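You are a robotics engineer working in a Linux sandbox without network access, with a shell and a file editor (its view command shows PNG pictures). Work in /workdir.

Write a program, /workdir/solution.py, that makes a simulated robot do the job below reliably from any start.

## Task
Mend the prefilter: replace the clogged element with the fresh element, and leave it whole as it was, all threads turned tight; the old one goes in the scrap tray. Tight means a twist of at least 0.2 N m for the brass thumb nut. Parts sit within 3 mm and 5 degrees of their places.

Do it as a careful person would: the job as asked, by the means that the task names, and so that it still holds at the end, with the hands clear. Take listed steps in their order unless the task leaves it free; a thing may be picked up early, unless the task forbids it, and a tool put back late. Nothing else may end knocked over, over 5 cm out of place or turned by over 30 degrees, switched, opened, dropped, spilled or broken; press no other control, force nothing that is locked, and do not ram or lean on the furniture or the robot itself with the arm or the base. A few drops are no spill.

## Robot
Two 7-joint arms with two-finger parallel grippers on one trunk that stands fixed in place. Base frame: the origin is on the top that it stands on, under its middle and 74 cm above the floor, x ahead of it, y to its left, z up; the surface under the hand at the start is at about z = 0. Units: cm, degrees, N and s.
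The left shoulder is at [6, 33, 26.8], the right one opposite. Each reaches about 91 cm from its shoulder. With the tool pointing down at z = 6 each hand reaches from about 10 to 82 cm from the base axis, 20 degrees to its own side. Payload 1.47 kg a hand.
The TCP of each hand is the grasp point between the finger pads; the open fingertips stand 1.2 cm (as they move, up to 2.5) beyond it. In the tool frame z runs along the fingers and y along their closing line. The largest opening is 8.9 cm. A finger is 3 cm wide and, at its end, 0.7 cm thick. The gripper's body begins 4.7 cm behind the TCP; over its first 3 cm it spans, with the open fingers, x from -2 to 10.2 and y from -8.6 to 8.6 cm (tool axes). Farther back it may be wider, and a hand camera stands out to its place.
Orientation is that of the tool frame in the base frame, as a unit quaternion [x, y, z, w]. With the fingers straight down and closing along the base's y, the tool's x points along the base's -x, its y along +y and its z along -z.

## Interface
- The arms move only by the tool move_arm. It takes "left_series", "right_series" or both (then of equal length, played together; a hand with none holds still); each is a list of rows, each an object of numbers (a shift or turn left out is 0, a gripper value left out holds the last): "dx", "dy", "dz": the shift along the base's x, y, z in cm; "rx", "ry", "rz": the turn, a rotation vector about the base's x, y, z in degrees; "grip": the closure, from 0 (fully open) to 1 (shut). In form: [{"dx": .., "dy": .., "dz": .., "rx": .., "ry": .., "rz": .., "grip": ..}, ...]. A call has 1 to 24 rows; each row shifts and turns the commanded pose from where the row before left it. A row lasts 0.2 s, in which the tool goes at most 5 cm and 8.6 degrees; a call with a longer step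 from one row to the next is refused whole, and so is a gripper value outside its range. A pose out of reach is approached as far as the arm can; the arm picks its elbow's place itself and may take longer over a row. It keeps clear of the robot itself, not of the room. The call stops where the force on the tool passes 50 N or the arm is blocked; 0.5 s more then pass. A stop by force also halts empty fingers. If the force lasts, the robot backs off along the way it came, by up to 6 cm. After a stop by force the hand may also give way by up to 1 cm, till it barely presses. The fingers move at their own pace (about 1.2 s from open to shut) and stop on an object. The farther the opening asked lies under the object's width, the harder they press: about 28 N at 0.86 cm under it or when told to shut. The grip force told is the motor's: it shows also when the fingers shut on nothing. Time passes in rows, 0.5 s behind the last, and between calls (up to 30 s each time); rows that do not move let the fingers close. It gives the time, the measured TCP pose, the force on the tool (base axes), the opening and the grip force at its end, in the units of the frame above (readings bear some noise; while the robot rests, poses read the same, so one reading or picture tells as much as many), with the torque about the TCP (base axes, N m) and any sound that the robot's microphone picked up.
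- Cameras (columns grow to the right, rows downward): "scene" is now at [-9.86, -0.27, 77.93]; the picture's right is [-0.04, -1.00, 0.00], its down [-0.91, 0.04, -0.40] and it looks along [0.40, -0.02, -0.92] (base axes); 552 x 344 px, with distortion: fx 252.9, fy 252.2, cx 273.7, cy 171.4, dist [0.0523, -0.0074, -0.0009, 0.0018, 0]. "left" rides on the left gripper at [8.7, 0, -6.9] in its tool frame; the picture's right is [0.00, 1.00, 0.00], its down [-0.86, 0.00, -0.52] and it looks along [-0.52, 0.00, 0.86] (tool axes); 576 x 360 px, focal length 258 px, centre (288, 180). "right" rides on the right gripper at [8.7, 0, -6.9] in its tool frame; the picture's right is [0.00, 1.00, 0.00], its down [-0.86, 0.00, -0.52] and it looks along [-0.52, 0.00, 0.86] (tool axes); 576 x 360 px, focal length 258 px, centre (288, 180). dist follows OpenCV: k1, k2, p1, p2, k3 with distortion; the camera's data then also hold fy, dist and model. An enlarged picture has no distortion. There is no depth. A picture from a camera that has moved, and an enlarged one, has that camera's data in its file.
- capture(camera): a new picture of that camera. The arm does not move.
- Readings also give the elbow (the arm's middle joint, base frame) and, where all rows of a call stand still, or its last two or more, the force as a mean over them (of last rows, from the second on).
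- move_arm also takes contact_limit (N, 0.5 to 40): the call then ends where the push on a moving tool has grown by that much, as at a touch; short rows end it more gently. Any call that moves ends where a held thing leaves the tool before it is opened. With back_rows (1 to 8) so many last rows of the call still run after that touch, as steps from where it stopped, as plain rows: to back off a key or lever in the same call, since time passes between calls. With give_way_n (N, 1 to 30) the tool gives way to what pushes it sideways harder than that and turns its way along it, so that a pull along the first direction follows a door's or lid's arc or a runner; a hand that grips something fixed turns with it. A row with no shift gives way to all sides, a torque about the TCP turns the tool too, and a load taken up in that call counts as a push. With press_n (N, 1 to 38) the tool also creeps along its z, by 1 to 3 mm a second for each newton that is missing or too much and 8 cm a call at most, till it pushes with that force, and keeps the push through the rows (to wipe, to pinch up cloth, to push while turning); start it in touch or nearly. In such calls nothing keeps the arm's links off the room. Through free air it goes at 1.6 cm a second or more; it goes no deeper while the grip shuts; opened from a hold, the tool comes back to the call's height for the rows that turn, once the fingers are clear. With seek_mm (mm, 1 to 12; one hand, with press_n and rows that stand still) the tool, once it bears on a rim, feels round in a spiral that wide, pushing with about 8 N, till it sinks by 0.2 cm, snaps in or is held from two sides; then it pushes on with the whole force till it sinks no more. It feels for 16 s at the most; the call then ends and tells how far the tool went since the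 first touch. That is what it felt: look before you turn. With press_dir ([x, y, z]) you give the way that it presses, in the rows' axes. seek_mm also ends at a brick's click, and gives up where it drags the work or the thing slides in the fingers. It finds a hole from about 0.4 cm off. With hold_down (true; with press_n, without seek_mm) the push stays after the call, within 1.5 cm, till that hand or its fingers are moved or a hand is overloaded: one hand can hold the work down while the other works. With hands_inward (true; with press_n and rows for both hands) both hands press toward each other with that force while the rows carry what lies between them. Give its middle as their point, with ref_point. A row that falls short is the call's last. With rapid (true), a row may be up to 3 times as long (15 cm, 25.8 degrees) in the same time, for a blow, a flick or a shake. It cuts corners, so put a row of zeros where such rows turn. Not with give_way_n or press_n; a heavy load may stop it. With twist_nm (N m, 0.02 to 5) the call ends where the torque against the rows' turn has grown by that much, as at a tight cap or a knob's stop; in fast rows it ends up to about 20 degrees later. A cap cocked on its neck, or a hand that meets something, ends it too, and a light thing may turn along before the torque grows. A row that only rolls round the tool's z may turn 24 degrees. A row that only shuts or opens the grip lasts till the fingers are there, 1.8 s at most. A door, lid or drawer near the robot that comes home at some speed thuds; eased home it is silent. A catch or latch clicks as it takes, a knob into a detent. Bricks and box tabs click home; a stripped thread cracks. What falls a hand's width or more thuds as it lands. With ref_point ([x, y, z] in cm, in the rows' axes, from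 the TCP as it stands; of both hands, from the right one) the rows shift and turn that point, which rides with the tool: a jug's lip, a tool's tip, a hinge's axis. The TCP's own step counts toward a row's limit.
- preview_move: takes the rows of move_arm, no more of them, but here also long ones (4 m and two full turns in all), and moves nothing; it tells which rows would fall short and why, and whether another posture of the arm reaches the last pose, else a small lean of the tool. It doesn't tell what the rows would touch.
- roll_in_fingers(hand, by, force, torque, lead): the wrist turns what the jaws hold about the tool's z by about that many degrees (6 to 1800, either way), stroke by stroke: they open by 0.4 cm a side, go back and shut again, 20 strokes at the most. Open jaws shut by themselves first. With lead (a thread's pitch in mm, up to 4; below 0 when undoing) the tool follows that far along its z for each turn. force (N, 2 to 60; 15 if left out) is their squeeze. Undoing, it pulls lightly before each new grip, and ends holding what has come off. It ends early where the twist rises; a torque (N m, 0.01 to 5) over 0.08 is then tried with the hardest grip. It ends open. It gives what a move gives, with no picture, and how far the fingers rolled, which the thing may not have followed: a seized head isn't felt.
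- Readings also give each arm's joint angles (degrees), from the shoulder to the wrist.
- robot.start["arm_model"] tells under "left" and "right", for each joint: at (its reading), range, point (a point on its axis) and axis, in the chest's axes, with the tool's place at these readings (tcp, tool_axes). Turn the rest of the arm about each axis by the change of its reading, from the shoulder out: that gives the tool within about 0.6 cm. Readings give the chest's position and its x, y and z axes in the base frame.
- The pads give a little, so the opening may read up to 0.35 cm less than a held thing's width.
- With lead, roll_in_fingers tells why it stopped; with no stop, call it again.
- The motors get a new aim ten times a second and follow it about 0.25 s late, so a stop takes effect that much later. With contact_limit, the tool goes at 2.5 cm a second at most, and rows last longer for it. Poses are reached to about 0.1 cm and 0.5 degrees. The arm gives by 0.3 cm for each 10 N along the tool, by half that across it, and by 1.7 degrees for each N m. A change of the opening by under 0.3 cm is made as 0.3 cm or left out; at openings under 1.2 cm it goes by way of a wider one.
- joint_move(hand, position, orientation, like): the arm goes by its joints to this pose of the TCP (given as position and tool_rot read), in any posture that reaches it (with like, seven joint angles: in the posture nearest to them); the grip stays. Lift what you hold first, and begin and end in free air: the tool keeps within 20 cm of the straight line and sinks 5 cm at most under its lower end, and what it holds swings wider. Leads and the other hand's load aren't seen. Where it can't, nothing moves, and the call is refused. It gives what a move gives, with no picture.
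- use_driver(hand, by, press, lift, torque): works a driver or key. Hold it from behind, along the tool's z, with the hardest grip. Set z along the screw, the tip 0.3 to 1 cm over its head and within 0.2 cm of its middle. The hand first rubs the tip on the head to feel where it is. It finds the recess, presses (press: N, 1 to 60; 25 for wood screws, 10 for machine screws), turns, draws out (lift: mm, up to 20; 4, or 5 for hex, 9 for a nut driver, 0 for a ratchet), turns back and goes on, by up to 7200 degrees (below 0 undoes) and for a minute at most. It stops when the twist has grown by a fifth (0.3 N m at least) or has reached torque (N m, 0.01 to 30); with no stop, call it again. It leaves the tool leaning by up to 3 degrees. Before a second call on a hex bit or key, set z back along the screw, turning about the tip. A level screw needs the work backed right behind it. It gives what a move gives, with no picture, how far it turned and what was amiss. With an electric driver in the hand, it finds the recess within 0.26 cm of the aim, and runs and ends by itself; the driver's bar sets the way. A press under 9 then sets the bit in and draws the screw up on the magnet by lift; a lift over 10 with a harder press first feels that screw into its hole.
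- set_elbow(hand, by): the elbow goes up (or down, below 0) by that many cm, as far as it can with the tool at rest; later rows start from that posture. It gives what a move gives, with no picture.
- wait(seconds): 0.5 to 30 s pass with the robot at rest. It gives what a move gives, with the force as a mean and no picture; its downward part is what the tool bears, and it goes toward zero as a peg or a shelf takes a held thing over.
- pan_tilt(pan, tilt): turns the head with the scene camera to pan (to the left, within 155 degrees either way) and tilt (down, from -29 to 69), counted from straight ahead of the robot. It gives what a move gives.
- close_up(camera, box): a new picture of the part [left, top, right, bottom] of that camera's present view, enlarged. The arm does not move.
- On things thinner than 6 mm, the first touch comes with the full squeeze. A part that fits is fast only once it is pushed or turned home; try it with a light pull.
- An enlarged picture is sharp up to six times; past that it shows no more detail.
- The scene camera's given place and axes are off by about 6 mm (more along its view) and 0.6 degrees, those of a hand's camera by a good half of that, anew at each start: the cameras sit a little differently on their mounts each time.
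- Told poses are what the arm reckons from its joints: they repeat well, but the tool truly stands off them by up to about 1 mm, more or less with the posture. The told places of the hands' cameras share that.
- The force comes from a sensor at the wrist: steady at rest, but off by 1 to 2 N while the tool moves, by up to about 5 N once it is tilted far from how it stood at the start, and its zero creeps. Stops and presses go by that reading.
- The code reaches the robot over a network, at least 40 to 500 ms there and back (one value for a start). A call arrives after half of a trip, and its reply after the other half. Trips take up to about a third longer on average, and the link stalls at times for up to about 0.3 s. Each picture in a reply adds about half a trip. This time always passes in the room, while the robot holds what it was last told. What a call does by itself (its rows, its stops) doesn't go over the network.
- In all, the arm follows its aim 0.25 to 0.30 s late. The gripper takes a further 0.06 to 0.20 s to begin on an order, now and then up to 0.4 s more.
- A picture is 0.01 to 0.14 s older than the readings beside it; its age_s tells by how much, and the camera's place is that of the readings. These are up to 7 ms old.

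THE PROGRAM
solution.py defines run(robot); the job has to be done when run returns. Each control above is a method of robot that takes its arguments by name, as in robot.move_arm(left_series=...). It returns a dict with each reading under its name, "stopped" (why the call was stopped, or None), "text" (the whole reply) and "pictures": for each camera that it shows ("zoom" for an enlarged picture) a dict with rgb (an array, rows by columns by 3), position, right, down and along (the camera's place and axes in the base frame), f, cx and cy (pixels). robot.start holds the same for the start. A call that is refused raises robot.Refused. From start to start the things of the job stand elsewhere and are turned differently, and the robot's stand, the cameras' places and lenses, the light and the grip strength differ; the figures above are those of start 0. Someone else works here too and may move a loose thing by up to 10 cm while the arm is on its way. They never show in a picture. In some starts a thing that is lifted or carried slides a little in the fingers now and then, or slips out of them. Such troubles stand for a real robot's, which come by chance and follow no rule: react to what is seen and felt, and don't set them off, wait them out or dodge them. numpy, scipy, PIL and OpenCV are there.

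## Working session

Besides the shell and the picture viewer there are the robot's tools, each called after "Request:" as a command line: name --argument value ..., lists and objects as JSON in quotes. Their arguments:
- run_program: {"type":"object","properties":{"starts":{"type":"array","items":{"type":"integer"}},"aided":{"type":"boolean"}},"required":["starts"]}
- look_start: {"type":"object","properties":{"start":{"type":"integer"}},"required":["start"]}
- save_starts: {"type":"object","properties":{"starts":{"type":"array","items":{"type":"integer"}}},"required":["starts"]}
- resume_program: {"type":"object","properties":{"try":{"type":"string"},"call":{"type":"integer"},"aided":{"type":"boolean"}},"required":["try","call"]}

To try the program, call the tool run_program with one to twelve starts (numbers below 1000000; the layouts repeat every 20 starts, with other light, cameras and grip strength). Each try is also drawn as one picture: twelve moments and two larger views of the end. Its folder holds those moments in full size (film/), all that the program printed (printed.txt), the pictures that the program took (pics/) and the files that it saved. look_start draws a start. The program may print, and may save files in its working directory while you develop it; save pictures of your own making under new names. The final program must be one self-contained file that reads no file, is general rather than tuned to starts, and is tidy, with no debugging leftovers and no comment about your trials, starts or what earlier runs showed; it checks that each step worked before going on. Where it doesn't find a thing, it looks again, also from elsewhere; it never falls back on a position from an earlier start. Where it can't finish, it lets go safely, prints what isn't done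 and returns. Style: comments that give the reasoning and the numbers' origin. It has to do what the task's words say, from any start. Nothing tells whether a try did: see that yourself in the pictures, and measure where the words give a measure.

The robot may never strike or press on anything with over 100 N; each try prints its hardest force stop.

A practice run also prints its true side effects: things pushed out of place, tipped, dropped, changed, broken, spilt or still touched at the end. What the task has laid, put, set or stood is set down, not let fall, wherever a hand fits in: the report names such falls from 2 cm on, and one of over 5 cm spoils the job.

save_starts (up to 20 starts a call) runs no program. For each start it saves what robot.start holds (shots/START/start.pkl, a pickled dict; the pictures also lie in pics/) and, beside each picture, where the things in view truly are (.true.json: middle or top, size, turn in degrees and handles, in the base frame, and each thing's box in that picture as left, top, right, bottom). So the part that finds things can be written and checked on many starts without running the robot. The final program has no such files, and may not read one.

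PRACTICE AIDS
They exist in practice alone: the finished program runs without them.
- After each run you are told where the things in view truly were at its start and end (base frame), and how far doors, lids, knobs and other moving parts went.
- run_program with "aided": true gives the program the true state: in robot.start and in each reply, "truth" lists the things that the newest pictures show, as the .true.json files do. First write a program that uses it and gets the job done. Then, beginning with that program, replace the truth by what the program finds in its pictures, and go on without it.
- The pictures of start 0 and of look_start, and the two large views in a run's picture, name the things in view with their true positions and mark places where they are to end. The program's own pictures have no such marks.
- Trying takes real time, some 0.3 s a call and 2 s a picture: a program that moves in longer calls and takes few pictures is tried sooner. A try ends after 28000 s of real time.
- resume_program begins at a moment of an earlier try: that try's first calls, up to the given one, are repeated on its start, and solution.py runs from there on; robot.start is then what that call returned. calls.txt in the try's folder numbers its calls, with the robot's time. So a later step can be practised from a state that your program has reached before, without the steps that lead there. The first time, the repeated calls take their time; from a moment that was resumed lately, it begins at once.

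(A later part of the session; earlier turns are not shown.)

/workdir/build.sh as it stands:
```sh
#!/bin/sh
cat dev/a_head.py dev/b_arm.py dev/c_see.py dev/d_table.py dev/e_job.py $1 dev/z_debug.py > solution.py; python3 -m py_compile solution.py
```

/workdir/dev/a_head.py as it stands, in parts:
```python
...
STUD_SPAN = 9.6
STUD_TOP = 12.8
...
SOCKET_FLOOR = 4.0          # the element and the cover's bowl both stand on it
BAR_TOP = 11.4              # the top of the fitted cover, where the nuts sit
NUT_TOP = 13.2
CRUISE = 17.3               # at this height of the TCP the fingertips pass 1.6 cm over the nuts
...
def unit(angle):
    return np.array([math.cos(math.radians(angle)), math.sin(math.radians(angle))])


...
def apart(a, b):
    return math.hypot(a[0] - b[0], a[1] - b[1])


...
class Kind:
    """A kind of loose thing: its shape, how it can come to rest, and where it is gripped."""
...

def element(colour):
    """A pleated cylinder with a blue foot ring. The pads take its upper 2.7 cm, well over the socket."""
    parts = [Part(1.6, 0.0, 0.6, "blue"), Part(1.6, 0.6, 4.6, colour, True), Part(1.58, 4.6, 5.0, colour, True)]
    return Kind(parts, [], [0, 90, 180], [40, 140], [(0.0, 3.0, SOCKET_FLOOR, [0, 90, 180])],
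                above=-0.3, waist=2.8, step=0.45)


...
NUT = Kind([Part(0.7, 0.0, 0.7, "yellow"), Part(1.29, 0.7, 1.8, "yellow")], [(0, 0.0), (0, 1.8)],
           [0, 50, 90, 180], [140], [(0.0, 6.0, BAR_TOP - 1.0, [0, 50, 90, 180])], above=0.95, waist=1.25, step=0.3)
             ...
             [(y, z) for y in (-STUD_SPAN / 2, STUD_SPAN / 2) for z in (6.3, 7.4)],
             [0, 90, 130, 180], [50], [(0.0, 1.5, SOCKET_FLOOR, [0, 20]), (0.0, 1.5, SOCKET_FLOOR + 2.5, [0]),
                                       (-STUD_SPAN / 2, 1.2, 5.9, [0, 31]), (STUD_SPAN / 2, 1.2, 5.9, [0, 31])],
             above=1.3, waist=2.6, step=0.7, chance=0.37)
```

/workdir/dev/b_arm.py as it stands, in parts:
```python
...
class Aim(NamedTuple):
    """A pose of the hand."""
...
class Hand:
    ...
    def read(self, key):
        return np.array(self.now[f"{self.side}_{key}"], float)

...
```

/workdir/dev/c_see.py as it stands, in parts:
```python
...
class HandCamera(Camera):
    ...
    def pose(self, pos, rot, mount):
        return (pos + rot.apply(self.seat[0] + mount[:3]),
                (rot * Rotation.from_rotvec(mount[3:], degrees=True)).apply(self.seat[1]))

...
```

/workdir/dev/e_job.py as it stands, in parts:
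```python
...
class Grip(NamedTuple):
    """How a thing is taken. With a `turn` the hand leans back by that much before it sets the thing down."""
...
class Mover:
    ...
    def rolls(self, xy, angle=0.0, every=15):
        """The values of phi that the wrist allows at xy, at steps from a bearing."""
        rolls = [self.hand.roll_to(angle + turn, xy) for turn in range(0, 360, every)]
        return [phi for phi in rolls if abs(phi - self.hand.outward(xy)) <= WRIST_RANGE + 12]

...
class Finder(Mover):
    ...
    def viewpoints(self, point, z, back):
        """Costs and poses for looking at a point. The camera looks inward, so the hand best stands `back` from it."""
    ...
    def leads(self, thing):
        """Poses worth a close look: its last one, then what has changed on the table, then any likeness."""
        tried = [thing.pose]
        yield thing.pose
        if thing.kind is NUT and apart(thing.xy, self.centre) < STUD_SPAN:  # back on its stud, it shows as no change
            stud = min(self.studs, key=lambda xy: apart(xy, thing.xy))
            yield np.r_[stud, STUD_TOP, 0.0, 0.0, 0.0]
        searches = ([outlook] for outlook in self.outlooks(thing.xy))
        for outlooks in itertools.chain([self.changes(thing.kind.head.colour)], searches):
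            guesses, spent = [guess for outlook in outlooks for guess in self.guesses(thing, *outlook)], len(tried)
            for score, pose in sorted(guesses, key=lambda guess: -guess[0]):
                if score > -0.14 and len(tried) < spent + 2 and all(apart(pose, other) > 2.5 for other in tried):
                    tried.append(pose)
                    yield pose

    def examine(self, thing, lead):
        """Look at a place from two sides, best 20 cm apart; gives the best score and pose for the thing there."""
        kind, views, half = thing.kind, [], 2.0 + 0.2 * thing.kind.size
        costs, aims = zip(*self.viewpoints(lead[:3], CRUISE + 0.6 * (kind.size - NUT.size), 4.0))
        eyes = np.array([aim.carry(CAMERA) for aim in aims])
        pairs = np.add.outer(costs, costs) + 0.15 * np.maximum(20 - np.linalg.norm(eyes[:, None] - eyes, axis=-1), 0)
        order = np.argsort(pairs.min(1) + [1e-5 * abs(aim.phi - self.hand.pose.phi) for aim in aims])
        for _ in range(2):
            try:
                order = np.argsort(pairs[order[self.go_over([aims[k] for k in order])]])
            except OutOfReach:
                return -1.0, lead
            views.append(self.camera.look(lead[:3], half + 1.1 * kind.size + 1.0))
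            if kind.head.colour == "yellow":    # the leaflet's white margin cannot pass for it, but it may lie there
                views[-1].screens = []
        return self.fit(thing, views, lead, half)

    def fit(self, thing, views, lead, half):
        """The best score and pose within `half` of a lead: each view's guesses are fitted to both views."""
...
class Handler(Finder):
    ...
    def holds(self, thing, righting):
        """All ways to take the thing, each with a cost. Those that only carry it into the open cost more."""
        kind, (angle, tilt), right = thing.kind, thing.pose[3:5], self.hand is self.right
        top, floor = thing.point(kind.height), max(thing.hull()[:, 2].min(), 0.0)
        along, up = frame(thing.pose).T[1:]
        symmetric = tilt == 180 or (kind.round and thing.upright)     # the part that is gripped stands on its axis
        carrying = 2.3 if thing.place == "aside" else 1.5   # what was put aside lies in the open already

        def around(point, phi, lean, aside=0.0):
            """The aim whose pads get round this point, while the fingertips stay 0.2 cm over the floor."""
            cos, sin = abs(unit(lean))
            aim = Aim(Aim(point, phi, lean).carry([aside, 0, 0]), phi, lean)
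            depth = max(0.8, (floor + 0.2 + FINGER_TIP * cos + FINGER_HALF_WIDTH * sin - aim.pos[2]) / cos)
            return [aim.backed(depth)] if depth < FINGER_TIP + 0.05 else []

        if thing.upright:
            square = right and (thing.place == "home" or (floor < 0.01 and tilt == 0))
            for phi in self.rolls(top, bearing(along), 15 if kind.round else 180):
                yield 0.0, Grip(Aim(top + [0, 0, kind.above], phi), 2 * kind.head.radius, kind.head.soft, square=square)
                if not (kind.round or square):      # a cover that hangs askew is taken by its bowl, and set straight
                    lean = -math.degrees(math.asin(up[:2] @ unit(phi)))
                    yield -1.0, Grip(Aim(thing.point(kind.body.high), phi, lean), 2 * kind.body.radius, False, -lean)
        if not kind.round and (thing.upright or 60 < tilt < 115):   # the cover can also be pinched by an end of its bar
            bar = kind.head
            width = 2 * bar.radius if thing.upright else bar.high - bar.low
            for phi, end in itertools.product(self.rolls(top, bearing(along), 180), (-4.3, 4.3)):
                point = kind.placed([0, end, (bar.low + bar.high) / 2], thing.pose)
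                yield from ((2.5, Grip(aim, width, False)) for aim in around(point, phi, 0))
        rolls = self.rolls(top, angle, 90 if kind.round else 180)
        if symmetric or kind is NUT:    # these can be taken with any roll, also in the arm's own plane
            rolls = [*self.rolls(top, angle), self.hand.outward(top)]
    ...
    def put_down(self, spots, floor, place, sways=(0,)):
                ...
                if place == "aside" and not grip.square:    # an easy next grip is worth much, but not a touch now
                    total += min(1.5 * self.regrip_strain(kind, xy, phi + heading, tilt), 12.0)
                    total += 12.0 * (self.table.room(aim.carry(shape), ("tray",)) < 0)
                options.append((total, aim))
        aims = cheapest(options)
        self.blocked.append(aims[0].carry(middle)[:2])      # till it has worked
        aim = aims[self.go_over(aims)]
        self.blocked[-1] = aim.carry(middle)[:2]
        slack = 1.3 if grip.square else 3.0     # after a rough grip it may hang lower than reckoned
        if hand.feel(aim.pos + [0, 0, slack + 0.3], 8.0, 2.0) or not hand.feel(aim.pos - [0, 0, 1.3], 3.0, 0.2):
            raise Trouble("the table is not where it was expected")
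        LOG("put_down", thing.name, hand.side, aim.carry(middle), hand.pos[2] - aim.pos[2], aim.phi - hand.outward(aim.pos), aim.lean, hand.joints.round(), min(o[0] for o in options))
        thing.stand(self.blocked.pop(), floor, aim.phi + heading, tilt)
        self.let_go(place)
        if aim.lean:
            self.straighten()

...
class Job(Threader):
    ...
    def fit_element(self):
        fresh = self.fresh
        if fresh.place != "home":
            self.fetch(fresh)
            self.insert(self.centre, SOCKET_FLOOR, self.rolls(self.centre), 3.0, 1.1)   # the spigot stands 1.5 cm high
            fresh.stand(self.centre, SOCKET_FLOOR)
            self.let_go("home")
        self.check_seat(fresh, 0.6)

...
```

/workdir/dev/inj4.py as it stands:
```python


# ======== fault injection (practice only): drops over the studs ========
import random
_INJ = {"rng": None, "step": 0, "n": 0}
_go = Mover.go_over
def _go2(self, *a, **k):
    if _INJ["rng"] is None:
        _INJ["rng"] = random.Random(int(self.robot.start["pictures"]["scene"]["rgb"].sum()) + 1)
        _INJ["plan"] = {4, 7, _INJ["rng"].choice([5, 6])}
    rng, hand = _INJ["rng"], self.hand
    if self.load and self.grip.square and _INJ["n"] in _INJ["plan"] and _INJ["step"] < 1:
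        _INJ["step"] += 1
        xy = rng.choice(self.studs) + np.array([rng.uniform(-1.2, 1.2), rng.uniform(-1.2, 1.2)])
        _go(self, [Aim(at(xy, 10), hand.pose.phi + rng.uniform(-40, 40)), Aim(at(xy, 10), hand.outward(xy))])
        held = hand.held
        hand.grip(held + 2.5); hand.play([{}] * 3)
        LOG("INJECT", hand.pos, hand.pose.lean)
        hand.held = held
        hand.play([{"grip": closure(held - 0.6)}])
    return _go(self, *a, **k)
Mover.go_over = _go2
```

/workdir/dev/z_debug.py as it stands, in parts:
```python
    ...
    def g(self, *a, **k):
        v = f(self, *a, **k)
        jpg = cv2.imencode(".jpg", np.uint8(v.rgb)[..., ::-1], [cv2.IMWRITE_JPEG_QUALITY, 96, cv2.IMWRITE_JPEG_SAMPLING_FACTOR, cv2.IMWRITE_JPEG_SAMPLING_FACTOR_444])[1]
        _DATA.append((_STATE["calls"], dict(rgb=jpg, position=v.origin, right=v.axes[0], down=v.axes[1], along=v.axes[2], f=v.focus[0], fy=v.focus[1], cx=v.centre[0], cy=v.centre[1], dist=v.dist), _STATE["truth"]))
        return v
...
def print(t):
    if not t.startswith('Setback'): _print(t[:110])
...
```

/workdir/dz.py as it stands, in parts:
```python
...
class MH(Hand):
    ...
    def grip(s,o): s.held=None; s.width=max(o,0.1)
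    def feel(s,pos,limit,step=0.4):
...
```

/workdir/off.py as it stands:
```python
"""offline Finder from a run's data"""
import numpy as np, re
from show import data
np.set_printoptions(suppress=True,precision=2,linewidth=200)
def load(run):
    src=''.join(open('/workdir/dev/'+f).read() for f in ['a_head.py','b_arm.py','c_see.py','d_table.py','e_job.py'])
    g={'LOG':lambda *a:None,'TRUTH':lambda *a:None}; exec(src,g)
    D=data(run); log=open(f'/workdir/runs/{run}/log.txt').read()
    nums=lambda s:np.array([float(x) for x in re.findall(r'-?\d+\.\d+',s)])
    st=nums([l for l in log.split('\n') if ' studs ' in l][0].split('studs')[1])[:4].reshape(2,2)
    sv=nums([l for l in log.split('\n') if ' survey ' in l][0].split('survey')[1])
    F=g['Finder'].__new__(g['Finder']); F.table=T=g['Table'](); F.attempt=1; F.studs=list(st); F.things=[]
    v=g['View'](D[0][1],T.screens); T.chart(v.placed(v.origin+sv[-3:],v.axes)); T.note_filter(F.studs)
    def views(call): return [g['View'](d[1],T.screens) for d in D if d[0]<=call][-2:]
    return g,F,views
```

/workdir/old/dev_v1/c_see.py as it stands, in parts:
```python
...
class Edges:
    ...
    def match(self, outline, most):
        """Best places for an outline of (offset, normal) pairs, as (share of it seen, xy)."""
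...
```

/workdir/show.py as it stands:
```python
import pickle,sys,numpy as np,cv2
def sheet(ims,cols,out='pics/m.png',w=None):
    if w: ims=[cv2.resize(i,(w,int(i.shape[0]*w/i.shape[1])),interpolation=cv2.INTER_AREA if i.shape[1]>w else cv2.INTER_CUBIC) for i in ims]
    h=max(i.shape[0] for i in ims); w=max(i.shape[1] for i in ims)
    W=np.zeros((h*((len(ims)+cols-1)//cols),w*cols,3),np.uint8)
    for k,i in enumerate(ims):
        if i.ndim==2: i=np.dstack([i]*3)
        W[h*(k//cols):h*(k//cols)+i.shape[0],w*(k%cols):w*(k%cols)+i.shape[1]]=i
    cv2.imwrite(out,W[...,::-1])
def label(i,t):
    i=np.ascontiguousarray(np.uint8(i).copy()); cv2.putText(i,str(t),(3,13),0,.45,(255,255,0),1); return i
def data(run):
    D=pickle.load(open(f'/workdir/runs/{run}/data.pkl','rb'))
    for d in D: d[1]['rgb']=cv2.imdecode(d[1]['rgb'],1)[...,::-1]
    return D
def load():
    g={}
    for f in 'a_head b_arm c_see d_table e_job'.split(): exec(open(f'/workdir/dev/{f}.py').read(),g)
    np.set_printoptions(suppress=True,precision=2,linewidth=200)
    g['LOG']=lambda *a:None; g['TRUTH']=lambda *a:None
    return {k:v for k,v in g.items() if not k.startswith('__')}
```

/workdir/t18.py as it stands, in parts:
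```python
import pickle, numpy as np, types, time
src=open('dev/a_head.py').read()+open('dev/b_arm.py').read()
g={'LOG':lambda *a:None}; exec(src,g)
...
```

```bash
cd /workdir && python3 - <<'E'
def sub(f,a,b,n=1):
    s=open(f).read(); assert s.count(a)==1,(f,a,s.count(a)); open(f,'w').write(s.replace(a,b))
A,C,D,E='dev/a_head.py','dev/c_see.py','dev/d_table.py','dev/e_job.py'
sub(A,'''    return Kind(parts, [], [0, 90, 180], [40, 140], [(0.0, 3.0, SOCKET_FLOOR, [0, 90, 180])],
                above=-0.3, waist=2.8, step=0.45)
''','''    perches = [(0.0, 3.0, SOCKET_FLOOR, [0, 90, 180]), *over_studs(STUD_TOP - 4.6, [0])]
    return Kind(parts, [], [0, 90, 180], [40, 140], perches, above=-0.3, waist=2.8, step=0.45)
''')
sub(A,'''def element(colour):
    """A pleated cylinder with''','''def over_studs(level, tilts):
    """The perches of a hollow thing that has fallen over a stud."""
    return [(side * STUD_SPAN / 2, 1.2, level, tilts) for side in (-1, 1)]


def element(colour):
    """A hollow, pleated cylinder with''')
sub(A,'''             [0, 90, 130, 180], [50], [(0.0, 1.5, SOCKET_FLOOR, [0, 20]), (0.0, 1.5, SOCKET_FLOOR + 2.5, [0]),
                                       (-STUD_SPAN / 2, 1.2, 5.9, [0, 31]), (STUD_SPAN / 2, 1.2, 5.9, [0, 31])],
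''','''             [0, 90, 130, 180], [50],
             [(0.0, 1.5, SOCKET_FLOOR, [0, 20]), (0.0, 1.5, SOCKET_FLOOR + 2.5, [0]), *over_studs(5.9, [0, 31])],
''')
sub(A,'''BAR_TOP = 11.4 ''','''SPIGOT_TOP = 5.5            # the pipe in its middle, over which the element goes
BAR_TOP = 11.4 ''')
sub(E,'''                yield 0.0, Grip(Aim(top + [0, 0, kind.above], phi), 2 * kind.head.radius, kind.head.soft, square=square)
                if not (kind.round or square):      # a cover that hangs askew is taken by its bowl, and set straight
                    lean = -math.degrees(math.asin(up[:2] @ unit(phi)))
                    yield -1.0, Grip(Aim(thing.point(kind.body.high), phi, lean), 2 * kind.body.radius, False, -lean)
''','''                if kind.round or square:
                    aim = Aim(top + [0, 0, kind.above], phi)
                    yield 0.0, Grip(aim, 2 * kind.head.radius, kind.head.soft, square=square)
                else:       # a cover that may hang askew is taken by its bowl, and turned straight
                    turn, point = math.degrees(math.asin(up[:2] @ unit(phi))), thing.point(kind.body.high)
                    for lean in (-turn, 0.0):
                        yield -0.3, Grip(Aim(point, phi, lean), 2 * kind.body.radius, False, turn)
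''')
sub(E,'''        symmetric = tilt == 180 or''','''        if apart(thing.xy, self.centre) < 4.0:      # the fingers are not to close on the spigot
            floor = max(floor, min(SPIGOT_TOP, thing.pose[2] - 0.7))
        symmetric = tilt == 180 or''')
sub(E,'''        slack = 1.3 if grip.square else 3.0     # after a rough grip it may hang lower than reckoned
        if hand.feel(aim.pos + [0, 0, slack + 0.3], 8.0, 2.0) or not hand.feel(aim.pos - [0, 0, 1.3], 3.0, 0.2):
''','''        slack = 1.3 if grip.square else 3.0     # after a rough grip it may hang otherwise than reckoned
        if hand.feel(aim.pos + [0, 0, slack + 0.3], 8.0, 2.0) or not hand.feel(aim.pos - [0, 0, slack], 3.0, 0.2):
''')
sub(E,"self.rolls(self.centre), 3.0, 1.1)   # the spigot stands 1.5 cm high","self.rolls(self.centre), 3.0, 1.1)   # 0.4 cm under the spigot's top")
E
cat > t43.py <<'E'
from off import *
import time,sys,glob,os
runs=[r[5:] for r in sorted(glob.glob('runs/05[589]*'),reverse=True) if os.path.exists(r+'/data.pkl')][int(sys.argv[1])::2]
t0=time.time()
for run in runs:
    if time.time()-t0>530: break
    try: g,F,views=load(run)
    except Exception: continue
    T=g['Thing']; L=open(f'runs/{run}/log.txt').read().split('\n'); n=0
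    for i,l in enumerate(L):
        m=re.match(r'\s*(\d+) .*examine (\w+) element \w+ (\S+) \[(.*?)\] (.*)',l)
        if not m or 'guesses' not in L[i-1]: continue
        cv=T('e',g[m[2].upper()],'astray'); F.things=[cv]
        xy=np.array([float(x) for x in re.search(r'element \[(\S+) (\S+)\]',L[i-1]).groups()])
        if g['apart'](xy,F.centre)>9 or n>=6: continue
        n+=1; s,p=F.fit(cv,views(int(m[1])),np.r_[xy,7],2.6)
        if p[2]>9 or '10.7' in m[5][:30]: print(run,m[1],m[2],f'old {m[3]} new {s:.2f}',p.round(1),m[5].split('((')[0][:50],flush=True)
E
export OMP_NUM_THREADS=1; (python3 t43.py 0 > /tmp/t42_0.txt 2>&1 &) ; python3 t43.py 1 > /tmp/t42_1.txt 2>&1; sleep 25; cat /tmp/t42_?.txt | sed 's/  */ /g' | cut -c1-150
```

```text
059_start273 244 fresh old -0.10 new -0.09 [29.9 13.8 10.6 7.1 0. 0. ] (TRUE (29.90 13.80 10.70) 48.00 3) 
059_start273 285 fresh old -0.04 new -0.04 [25.4 10.7 6.8 -5.8 0. 0. ] (TRUE (29.90 13.80 10.70) 48.00 3) 
059_start273 292 fresh old -0.10 new 0.02 [30. 13.9 10.6 -5.8 0. 0. ] (TRUE (29.90 13.80 10.70) 48.00 3) 
059_start273 341 fresh old -0.11 new -0.10 [ 32.1 14.7 3.7 134.1 28.4 0. ] (TRUE (29.90 13.80 10.70) 48.00 3) 
059_start273 474 fresh old -0.12 new -0.10 [29.9 13.9 10.7 0. 0. 0. ] (TRUE (29.90 13.80 10.70) 48.00 3) 
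059_start273 519 fresh old -0.11 new -0.11 [22.7 10.1 5.6 0. 0. 0. ] (TRUE (29.90 13.80 10.70) 48.00 3) 
059_start268 243 fresh old -0.11 new -0.10 [31.4 14.4 6.6 -2.9 0. 0. ] (TRUE (26.60 10.50 10.70) -72.00 4) 
059_start268 261 fresh old -0.17 new 0.06 [26.6 10.6 10.6 0. -2.7 0. ] (TRUE (26.60 10.50 10.70) -72.00 4) 
059_start268 270 fresh old -0.07 new -0.07 [29.9 15.1 6.6 5.8 0. 0. ] (TRUE (26.60 10.50 10.70) -72.00 4) 
059_start268 329 fresh old -0.08 new -0.08 [34.4 18.6 3.5 4.4 -1.4 0. ] (TRUE (26.60 10.50 10.70) -72.00 4) 
059_start268 372 fresh old -0.08 new -0.06 [34.7 15.2 10.1 0. 11.6 0. ] (TRUE (26.60 10.50 10.70) -72.00 4) 
059_start268 467 fresh old -0.08 new -0.08 [31.1 14.5 6.5 -7.1 0. 0. ] (TRUE (26.60 10.50 10.70) -72.00 4) 
058_start265 277 fresh old -0.12 new -0.10 [38.6 18.4 9.8 -1.5 0. 0. ] (TRUE (33.30 -1.70 1.60) -143.00 89) 
059_start265 237 fresh old -0.10 new -0.10 [34.9 17.9 6.6 1.4 2.9 0. ] (TRUE (30.20 13.80 10.70) 136.00 0) 
059_start265 257 fresh old -0.14 new 0.04 [30.2 13.8 10.7 8.5 0. 0. ] (TRUE (30.20 13.80 10.70) 136.00 0) 
059_start265 264 fresh old -0.09 new -0.09 [33.5 18.7 6.5 11.6 0. 0. ] (TRUE (30.20 13.80 10.70) 136.00 0) 
059_start265 323 fresh old -0.13 new -0.07 [30.1 13.9 10.8 8.7 0. 0. ] (TRUE (30.20 13.80 10.70) 136.00 0) 
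059_start265 458 fresh old -0.10 new -0.10 [34.9 17.9 6.5 7.1 0. 0. ] (TRUE (30.20 13.80 10.70) 136.00 0) 
059_start265 479 fresh old -0.13 new 0.04 [30.1 13.8 10.8 -2.9 0. 0. ] (TRUE (30.20 13.80 10.70) 136.00 0) 
```

```bash
cd /workdir && python3 - <<'E'
from show import *
ims=[]
for run,cs in (('059_start273',(244,292)),('059_start268',(261,)),('059_start265',(257,323,237))):
    D=data(run)
    for c in cs: ims+=[label(d[1]['rgb'],f'{run[-3:]} {d[0]}') for d in D if d[0]<=c][-2:]
sheet(ims,3,w=576)
E
```

```text
(no output)
```

View /workdir/pics/m.png

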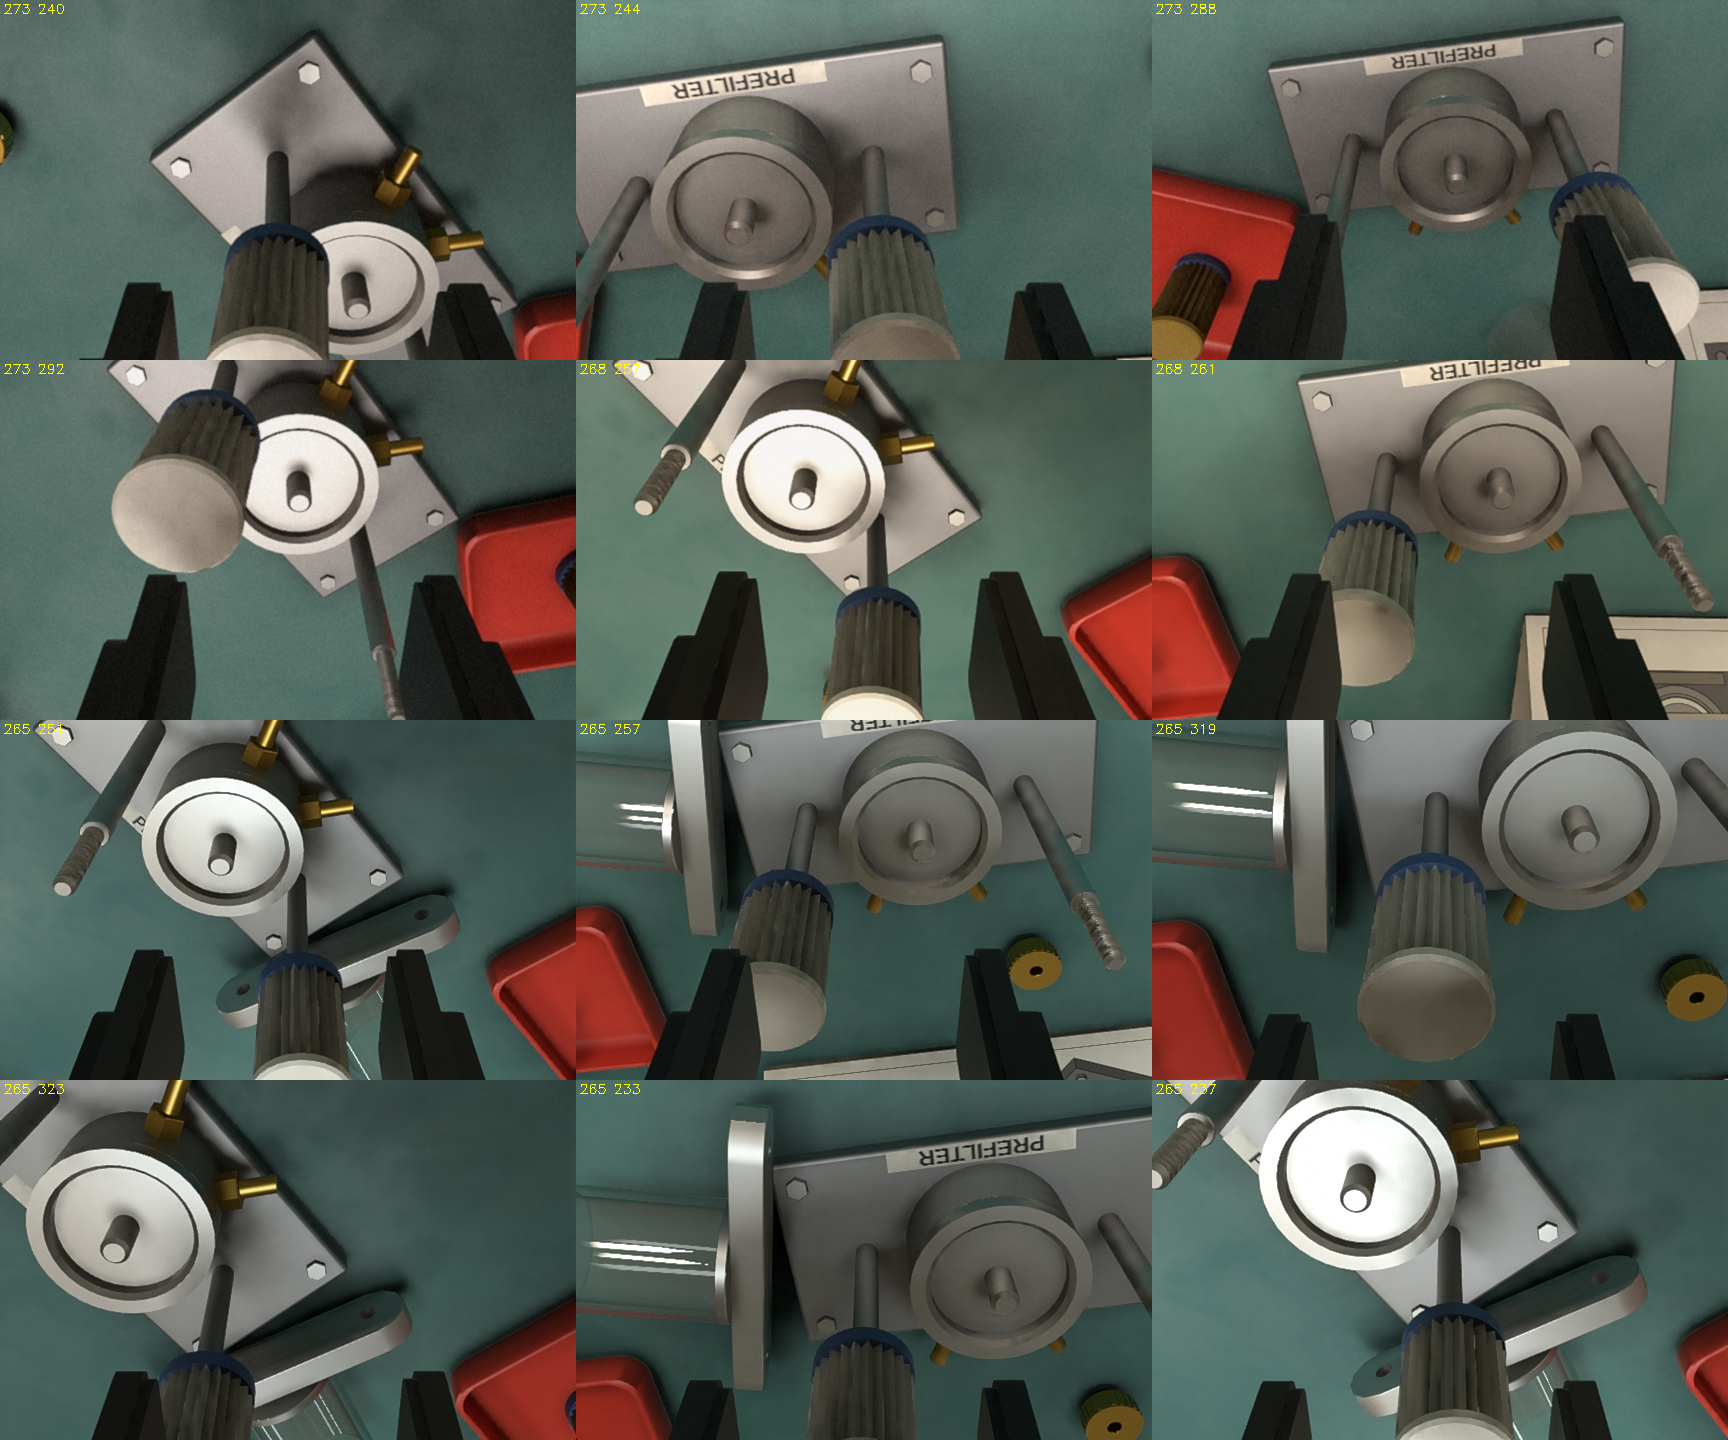

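```bash
cd /workdir && python3 - <<'E'
def sub(f,a,b,n=1):
    s=open(f).read(); assert s.count(a)==1,(f,a,s.count(a)); open(f,'w').write(s.replace(a,b))
A,C,D,E='dev/a_head.py','dev/c_see.py','dev/d_table.py','dev/e_job.py'
sub(E,'''        if thing.kind is NUT and apart(thing.xy, self.centre) < STUD_SPAN:  # back on its stud, it shows as no change
            stud = min(self.studs, key=lambda xy: apart(xy, thing.xy))
            yield np.r_[stud, STUD_TOP, 0.0, 0.0, 0.0]
''','''        if apart(thing.xy, self.centre) < STUD_SPAN:    # over a stud it may show as no change
            stud = min(self.studs, key=lambda xy: apart(xy, thing.xy))
            yield np.r_[stud, STUD_TOP - 1.5, 0.0, 0.0, 0.0]
''')
sub(E,'''        costs, aims = zip(*self.viewpoints(lead[:3], CRUISE + 0.6 * (kind.size - NUT.size), 4.0))
''','''        height = max(CRUISE + 0.6 * (kind.size - NUT.size), lead[2] + 10.0)     # for all of it to be in the picture
        costs, aims = zip(*self.viewpoints(lead[:3], height, 4.0))
''')
E
sed -i 's/_INJ\["plan"\] = {4, 7, _INJ\["rng"\].choice(\[5, 6\])}/_INJ["plan"] = {_INJ["rng"].choice([2, 3, 8, 9]), _INJ["rng"].choice([4, 7]), 5, 6}/' dev/inj4.py
./build.sh dev/inj4.py; awk 'length>120' dev/[a-e]_*.py | grep -v LOG
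```

```text
(no output)
```

Request:
run_program --starts '[260,263,265,268,272,273,311,315]' --aided true

```text
start 260: the program ran to its end; ended at 1818 s after 1021 calls; force stops 0; side effects: none; picture: runs/060_start260/film.png
truly, at the start (base frame, cm): fresh element middle [31.3, 3.0, 2.5], turned 113.0 degrees; filter cover middle [26.5, 10.2, 7.7], turned -135.0 degrees; brass thumb nut middle [29.9, 13.6, 12.3], turned -135.0 degrees; brass thumb nut middle [23.1, 6.9, 12.3], turned -135.0 degrees; clogged element middle [26.5, 10.2, 6.5], turned -135.0 degrees; scrap top [17.3, -11.7, 0.4], turned -135.0 degrees; scrap tray middle [17.3, -11.7, 1.1], turned -135.0 degrees; leaflet middle [65.2, 19.3, 13.3], turned -156.0 degrees
truly, at the end (base frame, cm): 
The filter is mended.

start 263: the program ran to its end; ended at 1640 s after 912 calls; force stops 0; side effects: none; picture: runs/060_start263/film.png
truly, at the start (base frame, cm): fresh element middle [32.2, 0.4, 2.5], turned -172.0 degrees; filter cover middle [26.5, 10.2, 7.7], turned -135.0 degrees; brass thumb nut middle [29.9, 13.6, 12.3], turned -135.0 degrees; brass thumb nut middle [23.1, 6.9, 12.3], turned -135.0 degrees; clogged element middle [26.5, 10.2, 6.5], turned -135.0 degrees; scrap top [17.3, -11.7, 0.4], turned -135.0 degrees; leaflet middle [55.4, 2.8, 13.3], turned -135.0 degrees
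truly, at the end (base frame, cm): 
The filter is mended.

start 265: the program ran to its end; ended at 1657 s after 912 calls; force stops 0; side effects: none; picture: runs/060_start265/film.png
truly, at the start (base frame, cm): fresh element middle [35.4, 1.6, 2.5], turned 132.0 degrees; filter cover middle [33.6, 17.3, 7.7], turned -135.0 degrees; brass thumb nut middle [37.0, 20.7, 12.3], turned -135.0 degrees; brass thumb nut middle [30.2, 13.9, 12.3], turned -135.0 degrees; clogged element middle [33.6, 17.3, 6.5], turned -135.0 degrees; scrap top [24.4, -4.6, 0.4], turned -135.0 degrees; leaflet middle [59.5, 5.9, 13.3], turned -134.0 degrees; scrap tray middle [24.4, -4.6, 1.1], turned -135.0 degrees
truly, at the end (base frame, cm): fresh element middle [33.6, 17.3, 6.5], turned -44.0 degrees; filter cover middle [33.6, 17.4, 7.7], turned -135.0 degrees; brass thumb nut middle [37.0, 20.7, 12.3], turned -89.0 degrees; brass thumb nut middle [30.2, 13.9, 12.3], turned -48.0 degrees; clogged element middle [24.5, -4.4, 2.9], turned -42.0 degrees; scrap top [24.4, -4.6, 0.4], turned -135.0 degrees; scrap tray middle [24.4, -4.6, 1.1], turned -135.0 degrees
The filter is mended.

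start 268: the program ran to its end; ended at 1355 s after 782 calls; force stops 0; side effects: none; picture: runs/060_start268/film.png
truly, at the start (base frame, cm): fresh element middle [31.4, -1.1, 2.5], turned -61.0 degrees; filter cover middle [30.1, 13.8, 7.7], turned -135.0 degrees; brass thumb nut middle [33.4, 17.2, 12.3], turned -135.0 degrees; brass thumb nut middle [26.7, 10.4, 12.3], turned -135.0 degrees; clogged element middle [30.1, 13.8, 6.5], turned -135.0 degrees; scrap top [20.9, -8.1, 0.4], turned -135.0 degrees; leaflet middle [60.7, 11.5, 13.3], turned -144.0 degrees; scrap tray middle [20.9, -8.1, 1.1], turned -135.0 degrees
truly, at the end (base frame, cm): fresh element middle [30.0, 13.8, 6.5], turned -42.0 degrees; filter cover middle [30.1, 13.8, 7.7], turned 45.0 degrees; brass thumb nut middle [33.4, 17.2, 12.3], turned -108.0 degrees; brass thumb nut middle [26.7, 10.4, 12.3], turned -110.0 degrees; clogged element middle [20.9, -8.6, 2.0], turned -136.0 degrees; scrap top [20.9, -8.1, 0.4], turned -135.0 degrees; scrap tray middle [20.9, -8.1, 1.1], turned -135.0 degrees
The filter is mended.

start 272: the program ran to its end; ended at 1946 s after 1200 calls; force stops 0; side effects: sf nut on the floor; picture: runs/060_start272/film.png
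truly, at the start (base frame, cm): fresh element middle [12.1, 1.3, 2.5], turned 31.0 degrees; filter cover middle [26.5, 10.2, 7.7], turned -135.0 degrees; brass thumb nut middle [29.9, 13.6, 12.3], turned -135.0 degrees; brass thumb nut middle [23.1, 6.9, 12.3], turned -135.0 degrees; clogged element middle [26.5, 10.2, 6.5], turned -135.0 degrees; scrap top [17.3, -11.7, 0.4], turned -135.0 degrees; leaflet middle [51.0, 1.1, 13.3], turned -138.0 degrees; scrap tray middle [17.3, -11.7, 1.1], turned -135.0 degrees
truly, at the end (base frame, cm): fresh element middle [26.5, 10.2, 6.5], turned 167.0 degrees; filter cover middle [26.6, 10.3, 7.7], turned -135.0 degrees; brass thumb nut middle [-327.0, 140.6, -72.9], turned -32.0 degrees; brass thumb nut middle [23.1, 6.9, 12.3], turned 40.0 degrees; clogged element middle [17.3, -11.6, 2.0], turned 152.0 degrees; scrap top [17.3, -11.6, 0.4], turned -135.0 degrees; leaflet middle [51.3, 0.8, 13.3], turned -138.0 degrees; scrap tray middle [17.3, -11.6, 1.1], turned -135.0 degrees
Not done: fit the second nut; tighten the nuts; see that the clogged element is still in the tray.

start 273: the program ran to its end; ended at 1842 s after 843 calls; force stops 0; side effects: none; picture: runs/060_start273/film.png
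truly, at the start (base frame, cm): fresh element middle [37.7, 16.0, 2.5], turned 89.0 degrees; filter cover middle [26.5, 10.2, 7.7], turned -135.0 degrees; brass thumb nut middle [29.9, 13.6, 12.3], turned -135.0 degrees; brass thumb nut middle [23.1, 6.9, 12.3], turned -135.0 degrees; scrap top [21.1, -6.0, 0.4], turned 110.0 degrees; leaflet middle [65.3, 15.3, 13.3], turned -139.0 degrees
truly, at the end (base frame, cm): fresh element middle [26.5, 10.2, 6.5], turned -80.0 degrees; filter cover middle [26.6, 10.3, 7.7], turned -135.0 degrees; brass thumb nut middle [29.9, 13.6, 12.3], turned -26.0 degrees; brass thumb nut middle [23.1, 6.9, 12.3], turned -98.0 degrees; clogged element middle [21.0, -5.9, 2.0], turned 46.0 degrees; scrap top [21.1, -6.0, 0.4], turned 110.0 degrees; scrap tray middle [21.1, -6.0, 1.1], turned 110.0 degrees
The filter is mended.

start 311: the program ran to its end; ended at 2066 s after 1166 calls; force stops 0; side effects: none; picture: runs/060_start311/film.png
truly, at the start (base frame, cm): fresh element middle [14.8, 10.8, 2.5], turned 179.0 degrees; filter cover middle [26.5, 10.2, 7.7], turned -135.0 degrees; brass thumb nut middle [29.9, 13.6, 12.3], turned -135.0 degrees; brass thumb nut middle [23.1, 6.9, 12.3], turned -135.0 degrees; clogged element middle [26.5, 10.2, 6.5], turned -135.0 degrees; scrap top [17.3, -11.7, 0.4], turned -135.0 degrees; leaflet middle [50.9, 6.6, 13.3], turned -127.0 degrees
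truly, at the end (base frame, cm): fresh element middle [26.5, 10.2, 6.5], turned 131.0 degrees; filter cover middle [26.5, 10.2, 7.7], turned -135.0 degrees; brass thumb nut middle [29.9, 13.6, 12.3], turned -97.0 degrees; brass thumb nut middle [23.1, 6.9, 12.3], turned -75.0 degrees; clogged element middle [17.5, -11.5, 2.0], turned -136.0 degrees; scrap top [17.3, -11.6, 0.4], turned -135.0 degrees; scrap tray middle [17.3, -11.6, 1.1], turned -135.0 degrees; leaflet middle [51.2, 6.4, 13.3], turned -126.0 degrees
The filter is mended.

start 315: the program ran to its end; ended at 1534 s after 888 calls; force stops 0; side effects: none; picture: runs/060_start315/film.png
truly, at the start (base frame, cm): fresh element middle [19.3, 12.0, 2.5], turned -70.0 degrees; filter cover middle [23.0, 6.7, 7.7], turned -135.0 degrees; brass thumb nut middle [26.4, 10.1, 12.3], turned -135.0 degrees; brass thumb nut middle [19.6, 3.3, 12.3], turned -135.0 degrees; clogged element middle [23.0, 6.7, 6.5], turned -135.0 degrees; scrap top [13.8, -15.2, 0.4], turned -135.0 degrees; leaflet middle [49.8, 6.3, 13.3], turned -130.0 degrees; scrap tray middle [13.8, -15.2, 1.1], turned -135.0 degrees
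truly, at the end (base frame, cm): fresh element middle [23.0, 6.7, 6.5], turned -118.0 degrees; filter cover middle [23.1, 6.7, 7.7], turned -135.0 degrees; brass thumb nut middle [26.4, 10.1, 12.3], turned 87.0 degrees; brass thumb nut middle [19.6, 3.3, 12.3], turned 133.0 degrees; clogged element middle [14.2, -15.2, 2.0], turned -144.0 degrees; scrap top [13.8, -15.2, 0.4], turned -135.0 degrees; leaflet middle [49.9, 6.2, 13.3], turned -131.0 degrees; scrap tray middle [13.8, -15.2, 1.1], turned -135.0 degrees
The filter is mended.
```

```bash
cd /workdir; python3 sm.py 060 1300 2>&1 | cut -c1-620
```

```text
== 060_start260 1021 1818.3 The filter is mended.
||p | ex+31t50 ex+31t50 <144  (17.70 -6.30 32.90) (66.50 68.00 -0.80 17.50 0.60 109.40 0.00)> <145  (17.02 -7.30 37.10) (67.20 59.60 -1.50 48.10 1.10 87.30 -0.20)> <146  (17.02 -7.30 37.10) (67.20 59.60 -1.50 48.10 1.10 87.30 -0.20)> <147  (16.78 -7.60 38.01) (67.30 57.70 -1.20 60.10 0.90 77.20 -0.10)> <148  (16.80 -7.61 37.89) (67.20 57.90 -1.20 59.80 1.00 77.30 -0.20)> g50 <149  (16.61 -8.10 39.21) (67.10 55.30 -1.00 58.70 0.80 81.10 -0.10)> p | G 
  179 DROP(24,6,24) ex+13t31 g p | G 
  218 DROP(30,14,20) ex-100!(30,14,2.5,t0) ex-100!(30,14,11.3,t0) ex+24t180 g p ex+28!(17,-11,2.9,t180) | ex+27!(31,3,2.5,t0) G 
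  312 DROP(30,14,20) ex-9!(31,15,3.0,t0) ex-9!(31,15,3.4,t0) ex+25!(16,23,1.5,t90) <366 right hand out of reach, approached as far as the arm can: row 1> g p+1.0 ex+25!(15,12,1.4,t89) g90 p ex+30!(15,12,2.4,t-1) G i ex+21!(26,10,6.5,t0) | ex+9! ...... .4,t90) g p ex+17!(35,1,2.5,t90) g90 p ex+32!(39,1,3.6,t1) G i | ex+31!(29,-4,0.9,t-1) G 
  619 DROP(29,13,18) ex-100!(29,13,0.9,t0) ex-100!(30,14,11.3,t0) ex+30!(63,-2,0.8,t180) g p ex+29!(36,0,0.9,t181) g77 <695 stopped in row 3 (right hand): the held thing left the tool; the> ex-100!(36,-0,0.9,t0) ex+27!(36,5,1.0,t50) g p ex+29!(45,-6,1.0,t53) g50 p ex+33!(44,-6,1.0,t3) G i | ex+32!(37,-9,0.9,t4) G i ||ex+28!(17,-11,2.9,t180) |
== 060_start263  912 1640.3 The filter is mended.
||p | p | G p | G 
  168 DROP(30,14,20) ex-28!(29,11,6.4,t90) ex-100!(30,14,11.3,t0) ex+13t180 g p ex+29!(17,-12,2.9,t180) | ex+29!(32,0,2.4,t-1) G 
  265 DROP(29,14,20) ex-8!(30,15,3.1,t0) ex-9!(31,15,3.1,t0) ex+18!(24,19,1.4,t90) g p ex+23!(15,12,1.4,t90) g90 p ex+30!(14,12,2.7,t0) G i ex+20!(26,10,6.5,t0) | ex+30!(42,18,3.6,t-1) G 
  410 DROP(31,13,24) ex+15!(30,14,10.2,t32) g p ex+19!(27,10,6.5,t0) ex+22!(46,21,2.6,t87) ex+14!(46,21,2.5,t90) g p ex+17!(43,19,2.3,t88) g90 <509  (14.29 -7.02 38.69) (72.60 56.20 -1.60 71.40 -52.00 82.40 130.3> <510  (14.50 -6.31 36.92) (72.70 60.00 -1.90 69.90 -52.00 80.90 132.0> p <511  (14.50 -6.31 36.92) (72.60 60.00 -1.90 69.90 -52.00 80.90 132.0> <512  (12.70 -5.80 36.79) (76.40 60.30 -1.00 64.20 -49.90 87.30 130.1> <513  (12.29 -6.79 39.49) (76.80 54.60 -1.40 65.00 -49.50 90.50 126.4> ex+31!(43,17,3.8,t2) G i | ex+30!(28,25,0.8,t0) G 
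  578 DROP(23,6,18) ex-100!(23,6,0.9,t0) ex-21!(23,12,10.2,t180) ex+30!(16,13,0.8,t180) g77 p ex+18!(41,15,1.4,t90) g p ex+26!(33,26,1.3,t90) <674  (22.92 -12.00 39.49) (50.00 54.60 6.50 71.60 30.20 64.50 62.70)> <675  (22.92 -12.00 39.49) (49.90 54.60 6.50 71.60 30.20 64.50 62.70)> g90 p ex+32!(14,12,0.9,t-5) G i | ex+31!(27,-3,0.7,t0) G i ||ex+28!(17,-12,2.8,t180) |
== 060_start265  912 1657.3 The filter is mended.
||<78 stopped in row 6 (right hand): the held thing left the tool; the> ex+24t50 g50 p | p | G 
  181 DROP(37,20,24) ex+7t31 ex+13t31 g-27.51 p | G 
  232 DROP(30,14,20) ex-7 ex+27 g p ex+25 | ex+29 G 
  303 DROP(37,20,20) ex-9!(38,22,3.0,t0) ex-8!(38,22,3.2,t0) ex+23t89 g p ex+25t89 g90 ex+27t89 ex+27t89 g p ex+25t89 g90 p ex+31 G i ex+22 | ex+28 G i | ex+32 G <547 stopped in row 7 (right hand): the held thing left the tool; the> ex+31 G 
  576 DROP(37,21,17) ex-100!(37,21,0.9,t0) ex-100!(37,21,11.3,t0) ex+30t180 g pL ex+30!(34,5,1.0,t180) g77 p ex+26t50 g50 p ex+33 G i i i | ex+32 G i ||ex+24 |
== 060_start268  782 1354.7 The filter is mended.
||p | p | G p | G 
  164 DROP(33,18,20) ex-100!(33,18,2.5,t0) ex-27!(33,14,7.5,t90) ex+20t102 g p ex+23t89 | ex+28 G 
  253 DROP(27,11,20) ex-11t4 ex+24t4 g p ex+30 G i ex+18 | ex+29 G 
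  351 DROP(34,18,23) ex+14t31 g <373  (20.89 -10.61 39.61) (54.70 54.50 8.00 63.80 -7.30 62.30 -52.50> p <374  (20.90 -10.60 39.52) (54.70 54.60 8.00 63.60 -7.30 62.40 -52.50> ex+19 ex+16t90 ex+16t90 g p ex+19t90 g90 p ex+38 G i | ex+33 G i | ex+32 G 
  576 DROP(34,17,18) ex-100!(34,17,0.9,t0) ex-21!(34,18,12.2,t50) ex+29!(41,11,0.9,t185) g77 p+0.6 ex+32 ex+32 G i ||ex+23t89 |
== 060_start272 1200 1946.1 Not done: fit the second nut; tighten the nuts; see that the clogged e
||p | p | G p | G 
  165 DROP(24,8,20) ex-100!(24,8,2.5,t0) ex-100!(23,7,11.3,t0) ex+23t89 [207 something is in the hand's way] ex+25t89 [235 something is in the hand's way] ex+24t89 [268 the place is out of reach] ex+21t89 [290 something is in the hand's way] ex+25t89 ex+24t90 g p ex+23t89 | ex+31 G 
  415 DROP(22,8,20) ex-7!(28,9,6.5,t3) ex-13!(26,9,6.5,t0) ex-17!(44,22,5.4,t0) ex+14t108 g p+0.6 ex+24t89 g90 p ex+30 G i ex+23 | ex+31 G 
  573 DROP(31,12,24) ex+6t31 ex+10t31 g p ex+22 ex+18t90 g p ex+17t90 <650  (22.91 -12.10 39.60) (50.60 54.40 2.10 71.90 34.80 63.90 63.00)> <651  (22.91 -12.10 39.60) (50.60 54.40 2.20 71.80 34.80 64.00 63.10)> g90 ex-9!(39,13,2.4,t88 e1.1 t90) ex+14t90 g p ex+21 ex+18t90 g90 p ex+30 G i | ex+30 G i | ex+31 G 
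  897 DROP(24,8,18) ex-100!(24,8,0.9,t0) ex-100!(23,7,11.3,t0 e1.0 t0) [994 the second nut is not in sight] ex-100!(24,8,0.9,t0) ex-100!(23,7,11.3,t0 e1.0 t0) [1088 the second nut is not in sight] ex-100!(24,8,0.9,t0) ex-100!(23,7,11.3,t0 e1.0 t0) ex-100!(24,5,1.3,t90) [1194 the second nut is not in sight]
== 060_start273  843 1841.9 The filter is mended.
||
  77 DROP(23,6,18) ex-100!(23,6,0.9,t0) ex-100!(23,7,11.3,t0) ex+21t90 g p | p | G p | G 
  200 DROP(29,12,20) ex-100!(29,12,2.5,t0) ex-100!(30,14,11.3,t0) ex+24t89 g p ex+26t89 | ex+28 G 
  290 DROP(29,14,20) ex-13!(30,15,3.0,t0) ex-11!(31,15,3.1,t-3) ex+18t104 g p ex+22t89 g p ex+25t89 g90 <410  (14.09 -7.19 39.19) (73.10 55.20 -2.60 78.50 -61.20 68.50 129.1> p <411  (14.09 -7.19 39.19) (73.10 55.20 -2.60 78.50 -61.20 68.50 129.1> ex+30 G i ex+21 | ex+36 G 
  483 DROP(29,15,24) ex+20t31 ex+20t31 g p ex+21 ex+21t90 ex+20t90 g90 p ex+36 G i | ex+20t90 g90 p ex+32 G i | ex+31 G i ||ex+26t89 |
== 060_start311 1166 2066.2 The filter is mended.
||p | 
  125 DROP(30,13,18) ex-100!(30,13,0.9,t0) ex-23!(31,14,12.5,t50) ex-23!(31,14,13.0,t50) ex+24!(36,13,1.1,t34 e0.5 t142) g ex-100!(41,21,0.9,t0) ex+19t90 <228  (21.50 -10.81 39.19) (55.40 55.20 -1.40 57.10 10.30 91.10 19.70> <229  (21.50 -10.81 39.19) (55.40 55.20 -1.40 57.10 10.30 91.10 19.70> g <241  (13.18 -6.81 39.08) (73.20 55.60 7.30 41.90 -25.10 98.80 -50.30> <242  (14.10 -6.51 37.70) (71.60 58.50 7.80 55.40 -26.00 83.60 -44.70> <243  (14.30 -6.01 36.32) (71.50 61.30 7.60 55.90 -26.40 80.40 -43.60> p <244  (14.30 -6.01 36.32) (71.50 61.30 7.60 55.90 -26.40 80.40 -43.60> <245  (14.10 -6.01 36.31) (71.80 61.
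== 060_start315  888 1534.3 The filter is mended.
||p | p | G 
  143 DROP(20,3,24) ex+18t31 g24.65 <165 stopped in row 6 (right hand): the held thing left the tool; the> ex+23 G p | G 
  215 DROP(21,4,20) ex-100!(21,4,2.5,t0) ex-100!(20,3,11.3,t0) ex+22t89 g p ex+22t89 | ex+24 G 
  315 DROP(26,10,20) ex-9!(28,11,3.6,t37) ex+14 g p ex+29 G i ex+21 | ex+31 G i | ex+32 G 
  441 DROP(27,10,18) ex-100!(27,10,0.9,t0) ex-100!(26,10,11.3,t0) ex+17t90 g pL ex+18t90 g ex-100!(31,24,0.9,t0) ex+29t50 g p ex+27t50 g50 p ex+32 G <647 stopped in row 6 (right hand): the held thing left the tool; the> ex+33 G i i i i | ex+32 G i ||ex+22t89 |
```

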